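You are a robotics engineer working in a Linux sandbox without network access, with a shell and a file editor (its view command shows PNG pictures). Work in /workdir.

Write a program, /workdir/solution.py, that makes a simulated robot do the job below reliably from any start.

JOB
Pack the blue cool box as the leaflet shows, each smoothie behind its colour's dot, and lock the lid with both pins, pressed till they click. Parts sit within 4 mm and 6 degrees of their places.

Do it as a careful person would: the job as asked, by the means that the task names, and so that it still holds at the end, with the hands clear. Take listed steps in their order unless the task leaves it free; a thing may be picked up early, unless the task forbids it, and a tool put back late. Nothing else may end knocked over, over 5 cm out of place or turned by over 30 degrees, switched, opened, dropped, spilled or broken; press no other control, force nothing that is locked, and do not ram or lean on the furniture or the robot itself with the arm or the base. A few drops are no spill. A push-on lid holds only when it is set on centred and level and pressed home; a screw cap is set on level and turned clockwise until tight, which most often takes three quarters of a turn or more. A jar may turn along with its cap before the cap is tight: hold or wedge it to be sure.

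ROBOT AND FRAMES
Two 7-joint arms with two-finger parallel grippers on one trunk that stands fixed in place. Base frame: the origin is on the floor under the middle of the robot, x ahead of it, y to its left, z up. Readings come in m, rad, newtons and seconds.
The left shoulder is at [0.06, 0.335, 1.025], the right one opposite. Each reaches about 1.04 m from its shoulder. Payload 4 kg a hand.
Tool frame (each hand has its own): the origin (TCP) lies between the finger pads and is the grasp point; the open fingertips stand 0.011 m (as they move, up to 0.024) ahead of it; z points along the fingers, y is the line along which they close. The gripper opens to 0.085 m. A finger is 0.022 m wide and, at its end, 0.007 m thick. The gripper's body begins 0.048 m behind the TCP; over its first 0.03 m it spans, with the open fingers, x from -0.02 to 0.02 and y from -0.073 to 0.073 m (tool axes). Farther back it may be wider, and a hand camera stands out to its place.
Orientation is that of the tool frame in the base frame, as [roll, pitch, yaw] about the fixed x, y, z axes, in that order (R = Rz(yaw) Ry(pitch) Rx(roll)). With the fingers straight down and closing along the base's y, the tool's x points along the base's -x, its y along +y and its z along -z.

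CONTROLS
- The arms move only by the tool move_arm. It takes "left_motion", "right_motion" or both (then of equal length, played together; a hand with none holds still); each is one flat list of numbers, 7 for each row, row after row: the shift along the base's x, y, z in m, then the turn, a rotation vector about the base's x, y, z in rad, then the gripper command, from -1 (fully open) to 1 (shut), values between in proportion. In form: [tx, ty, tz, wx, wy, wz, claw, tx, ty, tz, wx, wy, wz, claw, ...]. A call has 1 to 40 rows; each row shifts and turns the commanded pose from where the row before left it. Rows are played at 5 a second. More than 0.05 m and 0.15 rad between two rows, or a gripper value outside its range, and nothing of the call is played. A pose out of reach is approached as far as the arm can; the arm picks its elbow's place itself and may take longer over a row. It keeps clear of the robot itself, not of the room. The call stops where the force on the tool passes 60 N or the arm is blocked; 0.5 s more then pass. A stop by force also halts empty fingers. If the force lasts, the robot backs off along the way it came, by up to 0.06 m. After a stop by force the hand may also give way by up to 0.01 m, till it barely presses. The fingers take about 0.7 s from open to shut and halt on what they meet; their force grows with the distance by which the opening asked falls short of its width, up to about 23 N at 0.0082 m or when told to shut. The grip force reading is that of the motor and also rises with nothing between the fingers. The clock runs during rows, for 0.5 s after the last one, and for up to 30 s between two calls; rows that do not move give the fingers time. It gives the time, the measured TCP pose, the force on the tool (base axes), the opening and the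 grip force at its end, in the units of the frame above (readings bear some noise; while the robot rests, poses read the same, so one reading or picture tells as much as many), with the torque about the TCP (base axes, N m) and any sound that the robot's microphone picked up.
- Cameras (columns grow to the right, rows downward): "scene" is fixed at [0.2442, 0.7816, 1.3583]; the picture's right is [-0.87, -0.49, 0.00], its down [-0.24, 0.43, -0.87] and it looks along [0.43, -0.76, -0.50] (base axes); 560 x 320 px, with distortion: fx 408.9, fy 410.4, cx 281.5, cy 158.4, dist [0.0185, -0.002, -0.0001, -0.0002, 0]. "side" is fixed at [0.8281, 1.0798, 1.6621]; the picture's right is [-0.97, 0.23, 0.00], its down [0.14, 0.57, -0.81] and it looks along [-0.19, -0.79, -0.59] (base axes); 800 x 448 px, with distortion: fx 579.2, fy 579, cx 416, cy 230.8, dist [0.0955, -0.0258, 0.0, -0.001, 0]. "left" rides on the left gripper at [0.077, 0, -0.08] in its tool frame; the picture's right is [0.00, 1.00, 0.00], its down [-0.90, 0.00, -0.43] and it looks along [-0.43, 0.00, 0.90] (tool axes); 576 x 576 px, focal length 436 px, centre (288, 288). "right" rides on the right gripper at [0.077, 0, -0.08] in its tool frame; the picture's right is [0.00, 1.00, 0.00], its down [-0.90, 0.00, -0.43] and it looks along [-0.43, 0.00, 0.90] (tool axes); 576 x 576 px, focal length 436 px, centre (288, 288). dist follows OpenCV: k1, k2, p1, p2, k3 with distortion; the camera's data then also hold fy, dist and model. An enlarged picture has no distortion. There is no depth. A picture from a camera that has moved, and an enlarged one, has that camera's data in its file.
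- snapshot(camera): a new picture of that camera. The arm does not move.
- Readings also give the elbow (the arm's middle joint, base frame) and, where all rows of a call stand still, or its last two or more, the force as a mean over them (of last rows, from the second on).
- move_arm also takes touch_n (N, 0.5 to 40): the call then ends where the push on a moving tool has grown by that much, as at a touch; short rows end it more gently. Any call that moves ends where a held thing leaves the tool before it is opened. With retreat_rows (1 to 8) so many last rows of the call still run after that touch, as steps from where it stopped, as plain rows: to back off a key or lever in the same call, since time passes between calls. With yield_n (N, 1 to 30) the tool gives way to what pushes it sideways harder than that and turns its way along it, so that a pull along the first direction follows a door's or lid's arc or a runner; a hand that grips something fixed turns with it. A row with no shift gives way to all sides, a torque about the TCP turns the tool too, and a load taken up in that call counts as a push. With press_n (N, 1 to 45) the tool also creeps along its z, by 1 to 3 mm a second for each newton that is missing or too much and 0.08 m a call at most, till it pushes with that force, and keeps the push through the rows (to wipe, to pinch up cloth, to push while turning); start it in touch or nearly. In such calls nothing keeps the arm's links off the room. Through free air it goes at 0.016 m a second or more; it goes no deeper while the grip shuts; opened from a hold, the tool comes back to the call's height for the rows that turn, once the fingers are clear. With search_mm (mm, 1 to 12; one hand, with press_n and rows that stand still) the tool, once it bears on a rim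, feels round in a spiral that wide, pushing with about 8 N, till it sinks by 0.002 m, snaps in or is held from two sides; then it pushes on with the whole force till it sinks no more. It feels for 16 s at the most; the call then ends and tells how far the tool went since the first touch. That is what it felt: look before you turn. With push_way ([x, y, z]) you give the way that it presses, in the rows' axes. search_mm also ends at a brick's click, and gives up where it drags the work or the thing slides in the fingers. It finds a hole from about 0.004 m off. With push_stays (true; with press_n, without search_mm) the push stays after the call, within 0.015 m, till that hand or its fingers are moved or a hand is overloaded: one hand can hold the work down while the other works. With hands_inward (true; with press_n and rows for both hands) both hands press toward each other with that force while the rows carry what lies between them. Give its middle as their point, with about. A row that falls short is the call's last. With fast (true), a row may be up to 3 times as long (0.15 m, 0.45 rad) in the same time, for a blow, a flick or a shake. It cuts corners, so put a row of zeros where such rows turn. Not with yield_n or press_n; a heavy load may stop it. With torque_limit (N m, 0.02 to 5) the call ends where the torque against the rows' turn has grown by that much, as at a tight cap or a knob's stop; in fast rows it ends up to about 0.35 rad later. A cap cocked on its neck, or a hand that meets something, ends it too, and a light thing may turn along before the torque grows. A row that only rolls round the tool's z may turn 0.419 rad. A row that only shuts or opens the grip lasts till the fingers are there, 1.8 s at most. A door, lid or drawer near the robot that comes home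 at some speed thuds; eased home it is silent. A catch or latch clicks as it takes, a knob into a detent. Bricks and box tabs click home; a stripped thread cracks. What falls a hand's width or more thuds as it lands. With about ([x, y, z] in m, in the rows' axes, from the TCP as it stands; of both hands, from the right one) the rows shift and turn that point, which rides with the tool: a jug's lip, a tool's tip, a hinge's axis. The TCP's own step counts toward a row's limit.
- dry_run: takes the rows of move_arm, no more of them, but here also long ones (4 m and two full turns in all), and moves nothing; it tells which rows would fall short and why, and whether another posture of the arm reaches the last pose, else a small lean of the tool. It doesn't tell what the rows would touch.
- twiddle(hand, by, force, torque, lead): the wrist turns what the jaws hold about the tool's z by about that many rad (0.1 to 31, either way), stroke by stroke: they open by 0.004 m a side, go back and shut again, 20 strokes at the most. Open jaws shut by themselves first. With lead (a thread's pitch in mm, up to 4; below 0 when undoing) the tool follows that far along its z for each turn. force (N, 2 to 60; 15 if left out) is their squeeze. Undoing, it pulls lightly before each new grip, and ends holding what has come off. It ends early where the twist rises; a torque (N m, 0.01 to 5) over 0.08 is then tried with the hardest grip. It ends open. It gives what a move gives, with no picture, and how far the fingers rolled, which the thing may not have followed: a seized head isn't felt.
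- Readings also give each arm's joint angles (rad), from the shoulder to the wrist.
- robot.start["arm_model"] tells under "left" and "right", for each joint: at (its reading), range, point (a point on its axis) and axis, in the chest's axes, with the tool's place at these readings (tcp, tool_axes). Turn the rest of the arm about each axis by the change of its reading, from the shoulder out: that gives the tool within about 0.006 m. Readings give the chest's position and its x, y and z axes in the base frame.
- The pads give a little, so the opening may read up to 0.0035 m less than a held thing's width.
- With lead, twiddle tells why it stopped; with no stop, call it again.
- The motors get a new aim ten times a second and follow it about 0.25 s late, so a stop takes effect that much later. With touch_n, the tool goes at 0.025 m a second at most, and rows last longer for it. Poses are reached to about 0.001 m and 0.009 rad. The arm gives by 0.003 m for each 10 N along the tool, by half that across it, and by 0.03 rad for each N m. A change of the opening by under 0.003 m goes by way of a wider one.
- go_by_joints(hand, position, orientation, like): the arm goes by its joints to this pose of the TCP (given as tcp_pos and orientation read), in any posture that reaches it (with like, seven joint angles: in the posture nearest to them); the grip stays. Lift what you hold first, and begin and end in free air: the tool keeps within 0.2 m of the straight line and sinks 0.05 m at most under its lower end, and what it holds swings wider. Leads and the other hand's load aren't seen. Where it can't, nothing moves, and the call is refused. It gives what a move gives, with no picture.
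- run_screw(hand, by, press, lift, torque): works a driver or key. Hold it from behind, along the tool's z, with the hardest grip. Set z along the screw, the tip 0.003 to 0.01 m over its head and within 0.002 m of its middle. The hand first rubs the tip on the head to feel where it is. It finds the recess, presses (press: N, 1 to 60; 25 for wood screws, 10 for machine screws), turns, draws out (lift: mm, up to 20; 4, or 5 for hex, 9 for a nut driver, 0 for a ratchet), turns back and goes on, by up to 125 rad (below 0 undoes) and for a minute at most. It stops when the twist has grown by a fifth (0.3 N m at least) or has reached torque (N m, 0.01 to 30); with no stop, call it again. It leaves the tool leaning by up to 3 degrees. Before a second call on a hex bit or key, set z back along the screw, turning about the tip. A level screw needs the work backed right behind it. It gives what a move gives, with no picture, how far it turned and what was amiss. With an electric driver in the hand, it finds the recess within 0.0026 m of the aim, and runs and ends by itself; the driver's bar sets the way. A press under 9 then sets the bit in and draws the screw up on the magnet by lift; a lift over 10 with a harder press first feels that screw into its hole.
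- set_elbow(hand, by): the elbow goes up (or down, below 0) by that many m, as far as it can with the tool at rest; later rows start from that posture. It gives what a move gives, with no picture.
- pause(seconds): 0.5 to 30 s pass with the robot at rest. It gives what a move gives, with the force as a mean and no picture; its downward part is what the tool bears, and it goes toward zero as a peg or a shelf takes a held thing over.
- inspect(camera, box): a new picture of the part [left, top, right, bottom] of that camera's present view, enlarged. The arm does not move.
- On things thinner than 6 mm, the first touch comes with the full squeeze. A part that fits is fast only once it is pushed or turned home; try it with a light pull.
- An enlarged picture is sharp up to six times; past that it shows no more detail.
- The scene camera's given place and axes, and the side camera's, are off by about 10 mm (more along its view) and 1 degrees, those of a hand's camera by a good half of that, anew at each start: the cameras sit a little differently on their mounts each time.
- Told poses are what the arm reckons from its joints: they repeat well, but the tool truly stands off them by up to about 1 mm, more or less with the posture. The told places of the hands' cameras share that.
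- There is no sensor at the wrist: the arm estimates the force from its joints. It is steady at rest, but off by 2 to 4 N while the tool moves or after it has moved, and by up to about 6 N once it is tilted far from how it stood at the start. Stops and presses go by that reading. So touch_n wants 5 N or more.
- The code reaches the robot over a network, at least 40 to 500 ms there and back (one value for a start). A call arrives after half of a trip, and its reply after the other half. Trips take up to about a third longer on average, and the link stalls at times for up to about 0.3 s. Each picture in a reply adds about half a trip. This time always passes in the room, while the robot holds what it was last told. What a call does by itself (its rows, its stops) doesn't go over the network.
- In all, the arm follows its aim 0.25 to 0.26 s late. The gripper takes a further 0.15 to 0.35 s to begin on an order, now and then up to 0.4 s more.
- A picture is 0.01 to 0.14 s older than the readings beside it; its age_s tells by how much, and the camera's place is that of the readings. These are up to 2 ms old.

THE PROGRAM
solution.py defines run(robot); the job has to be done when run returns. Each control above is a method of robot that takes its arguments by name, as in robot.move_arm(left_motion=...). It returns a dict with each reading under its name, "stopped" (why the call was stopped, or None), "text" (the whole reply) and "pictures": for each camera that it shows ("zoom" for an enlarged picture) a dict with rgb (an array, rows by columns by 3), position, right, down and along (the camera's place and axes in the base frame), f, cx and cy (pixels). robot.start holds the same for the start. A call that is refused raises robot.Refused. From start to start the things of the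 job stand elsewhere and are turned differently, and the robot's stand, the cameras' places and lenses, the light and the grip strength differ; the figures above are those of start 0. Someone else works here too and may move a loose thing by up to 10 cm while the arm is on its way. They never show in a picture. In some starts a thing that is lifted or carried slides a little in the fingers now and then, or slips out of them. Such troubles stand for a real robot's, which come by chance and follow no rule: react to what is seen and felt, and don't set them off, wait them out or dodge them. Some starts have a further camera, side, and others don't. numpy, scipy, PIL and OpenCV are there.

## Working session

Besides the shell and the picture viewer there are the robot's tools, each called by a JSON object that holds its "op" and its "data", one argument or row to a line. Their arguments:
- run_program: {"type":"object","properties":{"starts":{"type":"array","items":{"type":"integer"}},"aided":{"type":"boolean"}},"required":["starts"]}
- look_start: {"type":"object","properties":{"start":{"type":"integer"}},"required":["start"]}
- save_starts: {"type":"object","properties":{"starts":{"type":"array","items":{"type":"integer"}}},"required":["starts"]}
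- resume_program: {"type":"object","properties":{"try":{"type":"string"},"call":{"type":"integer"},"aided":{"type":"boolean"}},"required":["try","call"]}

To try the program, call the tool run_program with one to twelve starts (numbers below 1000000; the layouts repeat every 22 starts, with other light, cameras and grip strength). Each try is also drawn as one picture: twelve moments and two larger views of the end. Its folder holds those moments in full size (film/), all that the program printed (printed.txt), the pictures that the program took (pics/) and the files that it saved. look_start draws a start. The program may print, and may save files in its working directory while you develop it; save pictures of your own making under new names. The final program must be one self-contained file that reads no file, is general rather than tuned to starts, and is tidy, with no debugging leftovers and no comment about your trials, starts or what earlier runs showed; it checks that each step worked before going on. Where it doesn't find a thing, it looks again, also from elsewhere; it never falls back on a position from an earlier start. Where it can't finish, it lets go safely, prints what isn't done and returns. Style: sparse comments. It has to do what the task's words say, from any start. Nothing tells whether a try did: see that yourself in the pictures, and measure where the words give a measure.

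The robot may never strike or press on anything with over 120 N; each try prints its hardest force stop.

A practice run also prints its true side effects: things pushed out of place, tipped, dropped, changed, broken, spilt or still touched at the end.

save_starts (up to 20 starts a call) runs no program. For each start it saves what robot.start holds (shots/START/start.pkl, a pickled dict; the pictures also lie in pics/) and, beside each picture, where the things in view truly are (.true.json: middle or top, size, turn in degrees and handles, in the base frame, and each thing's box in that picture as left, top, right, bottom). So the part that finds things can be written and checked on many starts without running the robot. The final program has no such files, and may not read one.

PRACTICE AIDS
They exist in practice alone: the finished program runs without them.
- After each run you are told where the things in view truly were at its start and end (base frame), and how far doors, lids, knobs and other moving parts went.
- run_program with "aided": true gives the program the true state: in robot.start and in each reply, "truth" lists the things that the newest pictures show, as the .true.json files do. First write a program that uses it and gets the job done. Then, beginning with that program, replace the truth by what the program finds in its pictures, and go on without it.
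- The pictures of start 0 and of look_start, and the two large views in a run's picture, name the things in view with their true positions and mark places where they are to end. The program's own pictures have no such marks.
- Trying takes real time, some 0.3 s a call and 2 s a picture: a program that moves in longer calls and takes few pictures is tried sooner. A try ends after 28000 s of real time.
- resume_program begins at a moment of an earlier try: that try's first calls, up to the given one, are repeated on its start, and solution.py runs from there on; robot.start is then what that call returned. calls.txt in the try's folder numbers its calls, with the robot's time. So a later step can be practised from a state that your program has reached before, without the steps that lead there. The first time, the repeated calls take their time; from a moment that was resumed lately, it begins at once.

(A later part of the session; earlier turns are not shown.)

```bash
cd /workdir && cat src/e_job.py
```

```text
# The job

WORKPLACE = (0.585, -0.02)
LOOKOUTS = [(0.67, 0.27), (0.67, -0.32), (0.64, -0.02), (0.84, -0.3), (0.72, 0.52), (0.82, 0.1)]
HOVER = 0.06
LID_PLACE = Part(LID, shift(0, 0, RIM - 0.004))
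ENTRY = {LID: 0.004, PIN: 0.021}


def leaflet(smoothies):
    """The parts in their order and at their places in the box; smoothies are given from right to left."""
    across = turn(z=np.pi / 2)
    return [*(Part(SHORT, shift(0, s * CELL / 2, FLOOR) @ across) for s in (-1, 1)),
            Part(LONG, shift(0, 0, FLOOR)),
            *(Part(ICE, shift(0, s * POCKET, FLOOR) @ across) for s in (-1, 1)),
            *(Part(smoothies[k], shift(s * CELL / 2, (k - 1) * CELL, FLOOR)) for k in (2, 1, 0) for s in (-1, 1)),
            LID_PLACE,
            *(Part(PIN, shift(s * LUG, 0, 0.11)) for s in (-1, 1))]


def rolled(lean, roll):
    return tool(0, lean) @ turn(z=-roll * DEG)


def slanted(grip, slant):
    return grip._replace(pose=grip.pose @ about(0.016 * UP, turn(x=slant * DEG)))


def backed(T, distance):
    return T @ shift(0, 0, -distance)


class Job:
    def __init__(self, robot):
        self.left, self.right = self.arms = Arm(robot, 'left'), Arm(robot, 'right')
        self.left.other, self.right.other = self.right, self.left
        self.worker = self.left
        self.box = None
        self.todo = leaflet(SMOOTHIES)
        self.packed, self.loose, self.stands, self.missed = [], [], [], []
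        self.upset = False

    @property
    def table(self):
        return USUAL_TABLE if self.box is None else self.box[2, 3]

    @property
    def level(self):
        return self.table + 0.22

    def in_box(self, place):
        return Part(place.kind, self.box @ place.pose)

    def obstacles(self, but=None):
        parts = [self.in_box(place) for place in self.packed] + [part for part in self.loose if part is not but]
        return np.vstack([self.box @ BOX, *self.stands, *(part.solids for part in parts)])

    def go(self, arm, goal):
        if not arm.travel(goal, self.level):
            raise Trouble(f'the {arm.name} arm cannot get to where it is needed')

    def looks(self, arm, point, distance, facings):
        goals = (arm.drawn_in(arm.aimed(point, distance, facing)) for facing in facings)
        return [arm.look() for goal in goals if arm.travel(goal, self.level)]

    def looks_down(self, arm, point):
        return self.looks(arm, point, 0.38, [rolled(17, roll * arm.side) for roll in (105, 0, -105)])

    def post(self, arm):
        """Takes the arm aside, to where it watches the box."""
        goal = arm.aimed([*WORKPLACE, self.table + RIM + 0.02], 0.48, tool(125 * arm.side, -30))
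        if norm(at(goal) - at(arm.pose)) > 0.015:
            self.go(arm, goal)

    def employ(self, arm):
        self.post(arm.other)
        self.worker = arm
        return arm

    def watch(self, arm):
        return arm.look(at(self.box, block(80, 120, (50, 200))))

    # The box

    def reference(self, play):
        """What shows where the box is: its rim, or the lid once that is on."""
        guess = box_guess(self.box, play)
        return guess._replace(edges=LID.edges, pose=self.box @ LID_PLACE.pose) if LID_PLACE in self.packed else guess

    def follow_box(self, views, reach):
        guess = self.reference(reach / MM)
        pose, share = track(views, [guess], reach)[0]
        if share < 0.45:
            return False
        self.box = pose @ inv(guess.pose) @ self.box
        return True

    def first_sighting(self):
        arm = self.left
        for x, y in [(0.78, 0.0)] * 2 + LOOKOUTS:
            views = self.looks(arm, [x, y, self.table + RIM], 0.34, [tool(-20, 40)])
            box = spot_box(views[0], self.table) if views else None
            if box is not None:
                views += self.looks(arm, at(box, RIM * UP), 0.3, [tool(-20, 35) @ turn(z=a * DEG) for a in (-70, 70)])
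                self.box = calibrate(arm, [(box, views)], 20)
                if self.box is not None:
                    return self.box, views
        raise Trouble('the box was not found')

    def find_box(self, arm):
        if self.follow_box([arm.other.look()], 0.006):
            return
        for x, y in sorted(LOOKOUTS, key=lambda p: norm(p - at(self.box)[:2])):
            views = self.looks_down(arm, [x, y, self.table + RIM])
            if LID_PLACE in self.packed:
                lids = find_parts([LID], views, [x, y, self.table + RIM - 0.01], BOX[:0], False)
                poses = [lid.pose @ turn(z=np.pi * (lid.pose[0, 0] < 0)) @ inv(LID_PLACE.pose) for lid in lids]
            else:
                poses = [spot_box(view, self.table) for view in views]
            for pose in poses:
                if pose is not None:
                    self.box = shift(at(pose)[:2], self.table) @ turn(z=heading(pose))
                    if self.follow_box(views, 0.012):
                        return
        raise Trouble('the box was not found again')

    def fetch_box(self, arm):
        """Slides the box by its front lug to where both hands reach straight down into it."""
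        goal = shift(WORKPLACE, self.table)
        if norm(at(self.box) - at(goal)) < 0.012 and abs(heading(self.box)) < 5 * DEG:
            return True
        holds = [shift(-0.078, 0, 0.113) @ backed(tool(0, lean), 0.012) for lean in (25, 35, 45)]
        hold = min(holds, key=lambda G: arm.strain(self.box @ G, raised(self.box @ G, HOVER)))
        self.go(arm, raised(self.box @ hold, HOVER))
        if not self.follow_box([arm.look()], 0.012):
            return False
        arm.grip(0.06)
        arm.move(raised(self.box @ hold, 0.035))
        taken = arm.move(self.box @ hold, step=0.005, touch_n=10)
        if taken:
            arm.grip(0)
            taken = abs(arm.gap - 0.032) < 0.005 and arm.move(goal @ hold, step=0.015)
            arm.grip(0.06)
        arm.move(raised(arm.pose, 0.08))
        arm.grip(FULL_GAP)
        if taken:
            self.box = goal
        return taken

    def study_box(self, arm, facings, earlier, play):
        """Calibrates the arm's camera on the box at the workplace."""
        for _ in range(3):
            views = self.looks(arm, at(self.box, RIM * UP), 0.25, facings)
            self.post(arm)
            views.append(self.watch(arm))
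            box = calibrate(arm, earlier + [(self.box, views)], play)
            if box is not None:
                self.box = box
                return
            self.find_box(self.employ(self.left))
            self.fetch_box(self.left)
            self.employ(arm)
        raise Trouble(f'the pictures of the {arm.name} hand do not agree on the box')

    def read_dots(self):
        """The smoothies in the order of the dots, from right to left."""
        views = [self.watch(arm) for arm in self.arms]
        patch = np.stack(np.mgrid[0:1, -16:17, 40:90], -1).reshape(-1, 3) * MM
        for facing in (tool(0, 70), tool(0, -10), None):
            scores = np.zeros((3, 3))
            for view, k, j in product(views, range(3), range(3)):
                face = np.sign(at(inv(self.box), at(view.pose))[0])
                points = at(self.box, patch + [face * 0.0626, (k - 1) * CELL, 0])
                scores[k, j] = max(scores[k, j], view.values(view.mask(SMOOTHIES[j].colour), points).mean())
            if len(set(scores.argmax(1))) == 3 and scores.max(1).min() > 0.04:
                return [SMOOTHIES[j] for j in scores.argmax(1)]
            if facing is not None:
                views += self.looks(self.employ(self.left), at(self.box, 0.07 * UP), 0.28, [facing])
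        raise Trouble('the dots on the box could not be read')

    def set_up(self):
        for arm in (self.left, self.right):
            arm.move(shift([0.42, 0.33 * arm.side, 1.08] - at(arm.pose)) @ arm.pose, step=0.04)
        for _ in range(4):
            sighting = self.first_sighting()
            if self.fetch_box(self.left):
                break
        else:
            raise Trouble('the box could not be drawn near')
        self.study_box(self.left, [tool(0, 25), tool(-90, 10), tool(90)], [sighting], 20)
        self.study_box(self.right, [tool(10, 30), tool(90, 10), tool(-90)], [], 1)
        self.todo = leaflet(self.read_dots())

    # Finding and taking parts

    def survey(self, x, y, wanted):
        centre = [x, y, self.table]
        views = self.looks_down(self.employ(self.left if y > -0.1 else self.right), centre + 0.04 * UP)
        for fallen in (False, True):
            missing = [place.kind for place in self.todo]
            for part in self.loose:
                missing.remove(part.kind)
            if fallen and not self.upset and any(part.kind is wanted for part in self.loose):
                break
            for part in find_parts(dict.fromkeys(missing), views, centre, self.obstacles(), fallen):
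                if part.kind in missing:
                    missing.remove(part.kind)
                    self.loose.append(part)
                    if part.kind.stand is not None and not (fallen or self.upset):
                        self.stands.append(shift(at(part.pose)) @ turn(z=heading(part.pose)) @ part.kind.stand)

    def find(self, kind):
        """The loose parts of a kind; they are looked for on the side of the box first where they belong."""
        side = (0.6, -0.25 if kind.is_round else 0.2)
        for x, y in sorted(LOOKOUTS, key=lambda p: norm(np.subtract(p, side))) + [(None, None)]:
            parts = [part for part in self.loose if part.kind is kind]
            if parts:
                return parts
            if x is not None:
                self.survey(x, y, kind)
        raise Trouble(f'no {kind.name} was found')

    def seating(self, arm, hold, width, place):
        """The cost and the best turn of the place for putting in a part that the arm holds so."""
        obstacles = self.obstacles()
        options = [(np.inf, None)]
        for R in place.kind.turns:
            T = self.box @ place.pose @ R @ hold
            cost = arm.strain(T, raised(T, ENTRY.get(place.kind, RIM - FLOOR) + 0.005))
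            if cost < np.inf and T[2, 2] < -0.75:
                room = clearance(T @ hand(width + 0.008), obstacles)
                if room > -0.001:
                    options.append((cost + 200 * max(0, 0.003 - room), place.pose @ R))
        return min(options, key=lambda option: option[0])

    def grip_cost(self, arm, part, grip, place, obstacles):
        T = part.pose @ grip.pose
        cost = grip.cost + arm.strain(T, backed(T, HOVER), raised(T, 0.02))
        room = clearance(T @ hand(grip.opening), obstacles) if cost < np.inf else -1
        if room < -0.002:
            return np.inf
        cost += 0.7 * sum(np.allclose(T, missed, atol=0.1) and norm(at(T) - at(missed)) < 0.01
                          for missed in self.missed)
        putting_in = self.seating(arm, grip.pose, grip.width, place)[0] if grip.cost < 1 else np.inf
        return cost + 150 * max(0, 0.003 - room) + min(putting_in, 2.0)

    def choose(self, place):
        """The best arm, part and grip, and the slant of the hand where it doesn't get there squarely."""
        parts = self.find(place.kind)
        for slants in ((0,), (-10, 10), (-18, 18), (-26, 26), (-34, 34)):
            options = []
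            for part in parts:
                ground = raised(solids(block(2000, 2000, (-100, -1))), part.corners[:, 2].min())
                obstacles = np.vstack([self.obstacles(part), ground])
                for arm, grip, slant in product(self.arms, part.kind.grips, slants):
                    grip = slanted(grip, slant)
                    if (part.pose @ grip.pose)[2, 2] < -0.35:
                        far = norm(part.middle - arm.shoulder) + norm(part.middle - at(self.box))
                        cost = far + self.grip_cost(arm, part, grip, place, obstacles)
                        options.append((cost, arm, part, grip, slant))
            cost, *best = min(options, key=lambda option: option[0], default=[np.inf])
            if cost < np.inf:
                return best
        raise Trouble(f'no hand can get at the {place.kind.name}')

    def reach_for(self, arm, part, grip):
        """Looks at the part once more from close by, and brings the open fingers round it."""
        obstacles = self.obstacles(part)
        around = np.vstack([obstacles, arm.other.solids])
        hovers = [backed(part.pose @ grip.pose, HOVER + extra) for extra in (0, 0.03, 0.06, 0.09)]
        hover = next((T for T in hovers if clearance(T @ hand(FULL_GAP), around) > 0.008), hovers[-1])
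        self.go(arm, arm.drawn_in(hover))
        if arm.other.held:
            part, share = refine([arm.look(), arm.other.look()], part, [3, 3, 3, 1, 1, 1], 0.006)
        else:
            part, share = refine([arm.look()], part, [5, 5, 0, 0, 0, 3], 0.008, [obstacles])
        if share < 0.3:
            raise Trouble(f'the {part.kind.name} is not where it was')
        T = part.pose @ grip.pose
        arm.grip(grip.opening)
        arm.move(backed(T, 0.04), backed(T, 0.028), step=0.015)
        arm.move(T, step=0.005, touch_n=8)
        if norm(at(arm.pose) - at(T)) > 0.005:
            self.missed.append(T)
            arm.move(backed(arm.pose, 0.04))
            raise Trouble(f'the fingers met something at the {part.kind.name}')
        return part

    def take(self, arm, part, grip, slant=0):
        part = self.reach_for(arm, part, grip)
        arm.grip(0)
        if not max(grip.width - 0.006, 0.0012) < arm.gap < grip.width + 0.004:
            self.missed.append(arm.pose)
            arm.grip(grip.opening)
            arm.move(backed(arm.pose, 0.04))
            raise Trouble(f'the fingers did not get the {part.kind.name}')
        arm.held = Part(part.kind, inv(slanted(grip, -slant).pose))
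        arm.origin = None if arm.other.held else arm.pose

    def draw_nearer(self, arm, part, grip, pull):
        self.reach_for(arm, part, grip)
        arm.grip(grip.width + 0.007)
        arm.move(shift(pull) @ arm.pose, step=0.005, touch_n=20)
        arm.grip(grip.opening)
        arm.move(backed(arm.pose, HOVER))
        arm.grip(FULL_GAP)

    def pick(self, place):
        for _ in range(3):
            arm, part, grip, slant = self.choose(place)
            self.employ(arm)
            square = backed(part.pose @ slanted(grip, -slant).pose, HOVER)
            pull = at(arm.drawn_in(square, 0.02)) - at(square)
            too_far = slant and norm(pull) > 0.015
            if too_far:
                self.draw_nearer(arm, part, grip, pull)
            else:
                self.take(arm, part, grip, slant)
            self.loose.remove(part)
            if not too_far:
                return
        raise Trouble(f'the {place.kind.name} stays out of reach')

    # Carrying parts and putting them in

    def carry(self, arm, goal):
        hanging = max(T[2, 3] - at(T, arm.held.corners)[:, 2].min() for T in (arm.pose, goal))
        if not arm.travel(goal, heights(self.obstacles())[1] + 0.014 + hanging, step=0.03):
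            raise Trouble(f'the {arm.held.kind.name} could not be carried on')

    def measure(self, arm, views, others=()):
        """Finds how the part lies in the hand now: it may have slid, or swung round between the pads."""
        pads = arm.pose @ shift(0, 0, fingertips(arm.gap) - 0.008)
        guess = Guess(arm.held.kind.edges, arm.load.pose, pads, [3, 0.7, 5, 0.3, 2, 0.3], [self.obstacles()])
        slips = [turn(y=angle * DEG) for angle in range(-100, 101, 10)]
        slips += [shift(x * MM, 0, z * MM) for x in range(-24, 25, 12) for z in (0, 10)]
        guess = likeliest(views, guess, slips, 0.01)
        (pose, share), *rest = track(views, [guess, *others], 0.01)
        if share < 0.22:
            raise Trouble(f'the {arm.held.kind.name} is not seen in the hand')
        arm.held = Part(arm.held.kind, inv(arm.pose) @ pose)
        return rest

    def hand_over(self, giver, place):
        """Gives the part to the other hand, which takes it in a better way."""
        taker, kind = giver.other, place.kind
        meeting = at(self.box, [0.15, 0, 0.26])
        self.carry(giver, giver.drawn_in(shift(meeting - giver.load.middle) @ giver.pose))
        self.measure(giver, [giver.look(), taker.look(giver.load.middle + block(90, 90, 90))])
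        if self.seating(giver, inv(giver.held.pose), giver.gap, place)[1] is not None:
            return
        options = []
        for grip in kind.grips:
            pointing = (giver.held.pose @ grip.pose)[:3, 2]
            if abs(pointing[2]) < 0.8:
                y, z = unit(pointing - UP) * giver.side, -unit(pointing + UP)
                offer = shift(meeting) @ turn(y=-15 * DEG) @ inv(frame(np.cross(y, z), y, z))
                offer = offer @ shift(-giver.held.middle)
                part = Part(kind, offer @ giver.held.pose)
                cost = self.grip_cost(taker, part, grip, place, offer @ hand(giver.gap + 0.008))
                options.append((cost + giver.strain(offer), offer, grip))
        for cost, offer, grip in sorted(options, key=lambda option: option[0])[:6]:
            if cost < np.inf and giver.travel(offer, self.level, step=0.03):
                self.take(taker, giver.load, grip)
                giver.let_go()
                giver.move(backed(giver.pose, 0.09), step=0.02)
                giver.grip(FULL_GAP)
                self.employ(taker)
                return
        raise Trouble(f'the {kind.name} cannot be handed over')

    def insert(self, arm, place, seat):
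        def goal(height):
            return raised(self.box @ seat, height) @ inv(arm.held.pose)

        def left_to_go():
            return arm.pose[2, 3] - goal(0)[2, 3]

        entry = ENTRY.get(place.kind, RIM - FLOOR)
        self.carry(arm, goal(entry + 0.014))
        for attempt in range(4):
            reference = self.reference(0.5 if place.kind is LID else 3)._replace(covers=[arm.load.solids])
            (pose, share), = self.measure(arm, [arm.look(), self.watch(arm.other)], [reference])
            if share < 0.4:
                raise Trouble('the box is not where it was')
            self.box = pose @ inv(reference.pose) @ self.box
            arm.move(goal(entry + 0.008))
            arm.move(goal(entry + 0.003))
            arm.move(goal(-0.003), step=0.005, touch_n=6 + attempt)
            if left_to_go() > 0.004 and attempt:
                arm.play([np.zeros(6)] * 3, press_n=9, search_mm=3, push_way=[0, 0, -1])
                arm.move(raised(arm.pose, -left_to_go() - 0.003), step=0.005, touch_n=9)
            if left_to_go() < (0.011 if place.kind is PIN else 0.005):
                arm.let_go()
                arm.move(raised(arm.pose, self.level - arm.pose[2, 3]), step=0.02)
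                arm.grip(FULL_GAP)
                return
            arm.move(raised(arm.pose, entry + 0.01 - left_to_go()), step=0.015)
        raise Trouble(f'the {place.kind.name} does not go in')

    def bring(self, place):
        self.pick(place)
        for _ in range(4):
            arm = self.worker
            _, seat = self.seating(arm, inv(arm.held.pose), arm.gap, place)
            if seat is not None:
                return self.insert(arm, place, seat)
            self.hand_over(arm, place)
        raise Trouble(f'the {place.kind.name} cannot be held as it has to go in')

    def is_seated(self, place):
        arm, part = self.employ(self.worker), self.in_box(place)
        top = [*part.middle[:2], part.corners[:, 2].max()]
        views = self.looks(arm, top, 0.24, [rolled(20, roll) for roll in (-35, 35)])
        seen, share = refine(views + [self.watch(arm.other)], part, [3, 3, 5, 1, 1, 1], 0.008, [self.obstacles()])
        off = at(inv(part.pose), seen.middle) - place.kind.middle
        high = 0.012 if place.kind is PIN else 0.003 if place.kind is LID else 0.004
        return share > 0.3 and norm(off[:2]) < 0.006 and off[2] < high and tilt(seen.pose) < 6 * DEG

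    def press(self, place):
        arm = self.worker
        head = self.box @ place.pose @ shift(0, 0, 0.036) @ backed(tool(0, 3), fingertips(0))
        arm.grip(0)
        self.go(arm, raised(head, 0.02))
        clicks = arm.clicks
        for force in (18, 26, 34):
            arm.move(raised(head, -0.014), step=0.002, touch_n=force)
            arm.move(raised(head, 0.012))
            if arm.clicks > clicks:
                break
        arm.move(raised(head, 0.07))
        arm.grip(FULL_GAP)
        return arm.clicks > clicks

    def clear_hands(self):
        """Sets down what is still held, where it came from if it can, and lifts the hands."""
        for arm in sorted(self.arms, key=lambda arm: arm.held is not None):
            if arm.held:
                try:
                    self.post(arm.other)
                    self.set_down(arm)
                except Trouble as trouble:
                    print(f'{trouble}.')
            if arm.pose[2, 3] < self.level:
                arm.move(arm.drawn_in(raised(arm.pose, self.level - arm.pose[2, 3])))
            if not arm.held:
                arm.grip(FULL_GAP)

    def set_down(self, arm):
        goal = arm.origin
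        if goal is None:
            foot = np.r_[arm.load.middle[:2], arm.load.corners[:, 2].min()]
            goal = arm.drawn_in(shift(at(self.box, [0.15, 0.1 * arm.side, 0]) - foot) @ arm.pose)
        self.carry(arm, raised(goal, 0.03))
        arm.move(raised(goal, -0.004), step=0.005, touch_n=6)
        arm.let_go()

    def pack(self, place):
        for _ in range(7):
            clicks = sum(arm.clicks for arm in self.arms)
            try:
                self.bring(place)
            except Trouble as trouble:
                print(f'{trouble}; looking again.')
                self.loose, self.upset = [], True
                self.clear_hands()
                self.find_box(self.employ(self.worker))
                self.fetch_box(self.worker)
            if self.is_seated(place):
                if place.kind is PIN and clicks == sum(arm.clicks for arm in self.arms) and not self.press(place):
                    raise Trouble('a pin is in its hole but did not click')
                return
            self.loose, self.upset = [], True
        raise Trouble(f'the {place.kind.name} could not be put in its place')

    def do(self):
        self.set_up()
        while self.todo:
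            self.pack(self.todo[0])
            self.packed.append(self.todo.pop(0))
        self.post(self.worker)


def run(robot):
    job = Job(robot)
    try:
        job.do()
        print('The cool box is packed and both pins have clicked.')
    except (Trouble, robot.Refused) as trouble:
        job.clear_hands()
        print(f'Stopped: {trouble}. Not done: {", ".join(place.kind.name for place in job.todo)}.')
```

```bash
cd /workdir && cat src/a_geometry.py src/b_parts.py
```

```text
"""Packs the cool box: dividers, ice packs, smoothies, lid and pins, in the leaflet's order.

One hand works while the other watches. Poses are 4 x 4 matrices in metres; shapes are given in mm.
"""
from collections import namedtuple
from itertools import product

import cv2
import numpy as np
from numpy.linalg import inv
from scipy.ndimage import gaussian_filter1d
from scipy.spatial.transform import Rotation

MM = 0.001
DEG = np.pi / 180
UP = np.array([0.0, 0.0, 1.0])

FULL_GAP = 0.085
UPPER_ARM = 0.4208
FOREARM = 0.3143
HAND_LENGTH = 0.31
WRIST_REACH = 0.722
USUAL_TABLE = 0.74

# The box's frame: origin under its middle, x from the dotted side to the back, y along it.
RIM = 0.1215
FLOOR = 0.012
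LUG = 0.074
CELL = 0.053
POCKET = 0.0938


class Trouble(Exception):
    pass


# Geometry

def shift(*p):
    T = np.eye(4)
    T[:3, 3] = np.hstack(p)
    return T


def turn(x=0.0, y=0.0, z=0.0):
    T = np.eye(4)
    T[:3, :3] = cv2.Rodrigues(np.array([x, y, z], float))[0]
    return T


def frame(x, y, z):
    T = np.eye(4)
    T[:3, :3] = Rotation.from_matrix(np.column_stack([x, y, z])).as_matrix()
    return T


def about(point, T):
    return shift(point) @ T @ shift(-np.asarray(point))


def raised(T, height):
    return shift(0, 0, height) @ T


def at(T, points=(0, 0, 0)):
    return np.asarray(points, float) @ T[:3, :3].T + T[:3, 3]


def heading(T):
    return np.arctan2(-T[0, 1], T[1, 1])


def tilt(T):
    return np.arccos(np.clip(T[2, 2], -1, 1))


def rotvec(T):
    return Rotation.from_matrix(T[:3, :3]).as_rotvec()


def norm(v):
    return np.linalg.norm(v, axis=-1)


def unit(v):
    return v / (np.linalg.norm(v, axis=-1, keepdims=True) + 1e-12)


def swing(a, b):
    """The least rotation vector that takes direction a to direction b."""
    axis = np.cross(a, b)
    return unit(axis) * np.arctan2(norm(axis), a @ b)


def ramp(x, low, high):
    return np.clip((x - low) / (high - low), 0, 1)


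def block(*spans):
    return np.array(list(product(*(s if np.ndim(s) else (-s, s) for s in spans)))) * MM


def bevelled(cut, *spans):
    corners = block(*spans)
    inward = np.sign(corners.mean(0) - corners) * cut * MM
    return np.vstack([corners + inward * (1 - axis) for axis in np.eye(3)])


def lathe(*profile):
    angles = np.arange(32) * np.pi / 16
    return np.array([[r * np.cos(a), r * np.sin(a), z] for r, z in profile for a in angles]) * MM


def solids(*shapes):
    """Each shape's bounding block, as the matrix that maps the cube from -1 to 1 onto it."""
    return np.array([shift((s.min(0) + s.max(0)) / 2) @ np.diag([*np.ptp(s, axis=0) / 2, 1]) for s in shapes])


def heights(bodies):
    half = abs(bodies[:, 2, :3]).sum(1)
    return (bodies[:, 2, 3] - half).min(), (bodies[:, 2, 3] + half).max()


def clearance(ours, theirs):
    """The room between two sets of solids, below zero where they overlap."""
    a, b = np.broadcast_arrays(ours.swapaxes(1, 2)[:, None, :, :3], theirs.swapaxes(1, 2)[None, :, :, :3])
    a, b = a.reshape(-1, 4, 3), b.reshape(-1, 4, 3)
    edges = np.concatenate([a[:, :3], b[:, :3]], 1)
    crossed = np.cross(unit(a[:, :3, None]), unit(b[:, None, :3])).reshape(-1, 9, 3)
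    axes = unit(np.concatenate([edges, crossed + 1e-6], 1))
    apart = abs(axes @ (b[:, 3] - a[:, 3])[:, :, None])[..., 0] - abs(axes @ edges.swapaxes(1, 2)).sum(2)
    return apart.max(1).min()


def within(points, bodies, margin):
    inside = np.zeros(len(points), bool)
    for body in bodies:
        inside |= np.all(abs(at(inv(body), points)) < 1 + margin / norm(body[:3, :3].T), 1)
    return inside


def hidden(eye, points, bodies):
    back = inv(bodies)[:, :3].swapaxes(1, 2)
    start = (np.r_[eye, 1] @ back)[:, None]
    way = (points - eye) @ back[:, :3] + 1e-12
    enter = ((-np.sign(way) - start) / way).max(2)
    leave = ((np.sign(way) - start) / way).min(2)
    return ((enter < leave) & (enter > 0) & (enter < 1)).any(0)


def strokes(corners, spacing):
    """Points along a closed line, and the way it runs at each."""
    sides = np.roll(corners, -1, 0) - corners
    ends = np.cumsum(norm(sides))
    along = np.arange(spacing / 2, ends[-1], spacing)
    k = np.searchsorted(ends, along)
    ways = unit(sides[k])
    return corners[k] + sides[k] + ways * (along - ends[k])[:, None], ways


def tool(yaw, lean=0.0):
    """Fingers down with the camera on the side that yaw points to; the tips lean that way (degrees)."""
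    return turn(z=yaw * DEG) @ turn(x=np.pi) @ turn(y=lean * DEG)


def fingertips(gap):
    return 0.0245 - 0.0135 * (gap / FULL_GAP) ** 2.5


def hand(gap):
    half, tip = gap / 2 / MM, fingertips(gap) / MM
    shapes = [block(20, 57 + 0.38 * half, (-100, -48)), block((-55, 40), 42, (-310, -85)),
              block((40, 98), 14, (-125, -84)), block((40, 80), 46, (-170, -140))]
    for s in (-1, 1):
        shapes += [block(11, (s * half, s * (half + 7)), (tip - 6, tip)),
                   block(11, (s * half, s * (half + 12)), (tip - 38, tip - 6)),
                   block(16, (s * half, s * (half + 30)), (-50, tip - 38))]
    return solids(*shapes)


# The parts. A part's frame has its origin under its middle and y along its length.

Grip = namedtuple('Grip', 'pose width opening cost')


def grips(point, width, depth, yaws, leans, cost=0.0, room=14, axes=np.eye(4)):
    """Ways to take a part round a point of it, which the fingertips pass by depth."""
    back = shift(0, 0, depth * MM - fingertips(width * MM))
    return [Grip(shift(np.array(point) * MM) @ axes @ tool(yaw, lean) @ back, width * MM,
                 min((width + room) * MM, FULL_GAP), cost + 0.002 * abs(abs(lean) - abs(leans[0])))
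            for yaw in yaws for lean in leans]


def border_grips(half, height, thickness):
    """Ways to take a slab by its faces at its sides, corners and foot."""
    found = []
    for way in range(30, 331, 30):
        y, z = np.sign(np.round([np.sin(way * DEG), np.cos(way * DEG)], 3))
        point = (0, y * (half - 13), height / 2 + z * (height / 2 - 13))
        found += grips(point, thickness, 7, [-90], [way], 1.0) + grips(point, thickness, 7, [90], [-way], 1.0)
    return found


class Kind:
    """A sort of part: convex coloured pieces, stacked along z, and the ways to take it.

    stand is the rack that it comes in; below the height gloss, its walls mirror when seen from above.
    """

    def __init__(self, name, colour, middle, pieces, ways, is_round=False, stand=None, gloss=-1):
        self.name, self.colour, self.pieces, self.grips = name, colour, pieces, ways
        self.is_round, self.stand, self.gloss = is_round, stand, gloss * MM
        self.middle = middle * MM * UP
        self.corners = np.vstack([corners for _, corners in pieces])
        self.solids = solids(*(corners for _, corners in pieces))
        self.radius = max(norm(corners - self.middle).max() for c, corners in pieces if c == colour)
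        self.turns = [turn(z=a * DEG) for a in range(0, 360, 30 if is_round else 180)]

    def layers(self, eye):
        return sorted(self.pieces, key=lambda p: max(p[1][:, 2].min() - eye[2], eye[2] - p[1][:, 2].max()))

    def edges(self, eye):
        """The outline seen from the eye, as colour, points and ways; the colour lies to the left."""
        camera = inv(shift(eye) @ turn(*swing(UP, self.middle - eye + 1e-9)))

        def flat(points):
            local = at(camera, points)
            return (local[:, :2] / local[:, 2:]).astype(np.float32)

        hulls = [(colour, corners[cv2.convexHull(flat(corners), clockwise=True, returnPoints=False).ravel()])
                 for colour, corners in self.layers(eye)]
        for k, (colour, hull) in enumerate(hulls):
            if colour:
                points, ways = strokes(hull, min(0.004, self.radius / 14))
                beside = points - eye + 0.0008 * unit(np.cross(points - eye, ways))
                free = np.ones(len(points), bool)
                for j, (other, cover) in reversed(list(enumerate(hulls))):
                    covered = (beside @ np.cross(cover - eye, np.roll(cover, -1, 0) - cover).T < 0).all(1)
                    free[covered] = j > k and other != colour
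                free &= (points[:, 2] > self.gloss) | (unit(eye - points)[:, 2] < 0.85)
                yield colour, points[free], ways[free]


def divider(name, half, slots, bridge, holds):
    cuts = [-half, *(slot + side for slot in slots for side in (-2.2, 2.2)), half]
    pieces = [('orange', block(1.5, cuts[k:k + 2], bridge if k % 2 else (0, 75))) for k in range(len(cuts) - 1)]
    ways = border_grips(half, 75, 3)
    for y in (0, -holds, holds):
        ways += grips((0, y, 62), 3, 7, [90, -90], [0, 12, -12, 25, -25], 0.01 * abs(y), 13)
    for y, face in product((-25, -14, 14, 25) if len(slots) == 1 else (-42, 0, 42), (-90, 90)):
        ways += grips((0, y, 37.5), 75, 4, [90, -90], [0, 15, -15], 2.0, axes=turn(y=face * DEG))
    return Kind(name, 'orange', 37.5, pieces, ways, stand=solids(block(8, half + 15, (0, 14))))


def smoothie(colour):
    pieces = [(colour, lathe((20, 0), (20, 20.5))), (None, lathe((22, 20.5), (22, 48))),
              (colour, lathe((21.5, 48), (21.5, 67.5), (13, 87))), (colour, lathe((15, 87), (15, 102)))]
    ways = grips((0, 0, 95), 30, 12.5, AROUND, [12, 0, 24, 36], room=15)
    ways += grips((0, 0, 40), 44, 13, AROUND, [90, -90, 65, -65, 115, -115], 1.0, 16)
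    return Kind(f'{colour} smoothie', colour, 68, pieces, ways, is_round=True, gloss=66)


def ice_pack():
    pieces = [('cyan', bevelled(1, 10, 50.5, (0, 90))), ('white', lathe((8, 90), (8, 101.5)))]
    ways = border_grips(50.5, 90, 20) + grips((0, 0, 102.5), 16, 8, range(0, 360, 15), [90, -90], 1.0)
    for x, lean in product((-3.5, 3.5), (0, 6, -6, 14, -14)):
        ways += grips((x, 0, 91.5 + 0.18 * abs(lean)), 16, 0, [0, 180], [lean], 0.02 * abs(lean))
    return Kind('ice pack', 'cyan', 70, pieces, ways)


def lid():
    pieces = [('white', bevelled(1.5, 62.8, 115.8, (4.3, 16))), ('blue', bevelled(1.8, 6.5, 44.6, (35.3, 47)))]
    ways = grips((0, 0, 41.5), 14, 11, [-90, 90], [0, 15, -15], room=21)
    for s in (-1, 1):
        pieces += [('white', block((s * 61, s * 85), 16, (4.3, 12))),
                   ('blue', bevelled(1.2, 7, (s * 33.7, s * 44.4), (16, 36)))]
        for y in (-45, 45):
            ways += grips((s * 50, y, 8), 16, 10, [90, -90], [0, 30, -30], 2.0, axes=turn(y=s * 90 * DEG))
    return Kind('lid', 'blue', 41, pieces, ways)


def pin():
    pieces = [('red', lathe((3, 0), (4, 2), (4, 21))), ('red', lathe((9, 21), (9, 34), (7.5, 35.5)))]
    ways = grips((0, 0, 30), 18, 6, AROUND, [12, 0, 24, 36], room=16)
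    ways += grips((0, 0, 8), 8, 5, AROUND, [103, -103, 90, -90, 118, -118], 1.0, 18)
    return Kind('pin', 'red', 28, pieces, ways, is_round=True, stand=solids(block(9, 9, (0, 14))))


AROUND = range(0, 360, 30)
SHORT = divider('short divider', 51.5, [0], (0, 37.5), 27)
LONG = divider('long divider', 77.5, [-26.5, 26.5], (37.5, 75), 53)
SMOOTHIES = [smoothie(colour) for colour in ('green', 'yellow', 'purple')]
ICE, LID, PIN = ice_pack(), lid(), pin()

BOX = solids(*(shape for s in (-1, 1) for shape in (block((s * 52.5, s * 62.6), 115.4, (0, 121.5)),
                                                    block(62.6, (s * 105, s * 115.4), (0, 121.5)),
                                                    block((s * 62.6, s * 85), 16, (104, 121.5)))))
SHELL = Kind('box', 'blue', 61, [('blue', block(62.6, 115.4, (0, 121.5))), ('blue', block(85, 16, (104, 121.5)))], [])


def rim_line(x, y):
    return strokes(block(x, y, [RIM / MM])[[0, 1, 3, 2]], 0.004)


def box_edges(eye):
    yield 'blue', *rim_line(55.1, 108.1)
    for colour, points, ways in SHELL.edges(eye):
        off_table = points[:, 2] > 0.005
        yield colour, points[off_table], ways[off_table]


class Part:
    def __init__(self, kind, pose):
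        self.kind, self.pose = kind, pose

    @property
    def middle(self):
        return at(self.pose, self.kind.middle)

    @property
    def corners(self):
        return at(self.pose, self.kind.corners)

    @property
    def solids(self):
        return self.pose @ self.kind.solids
```

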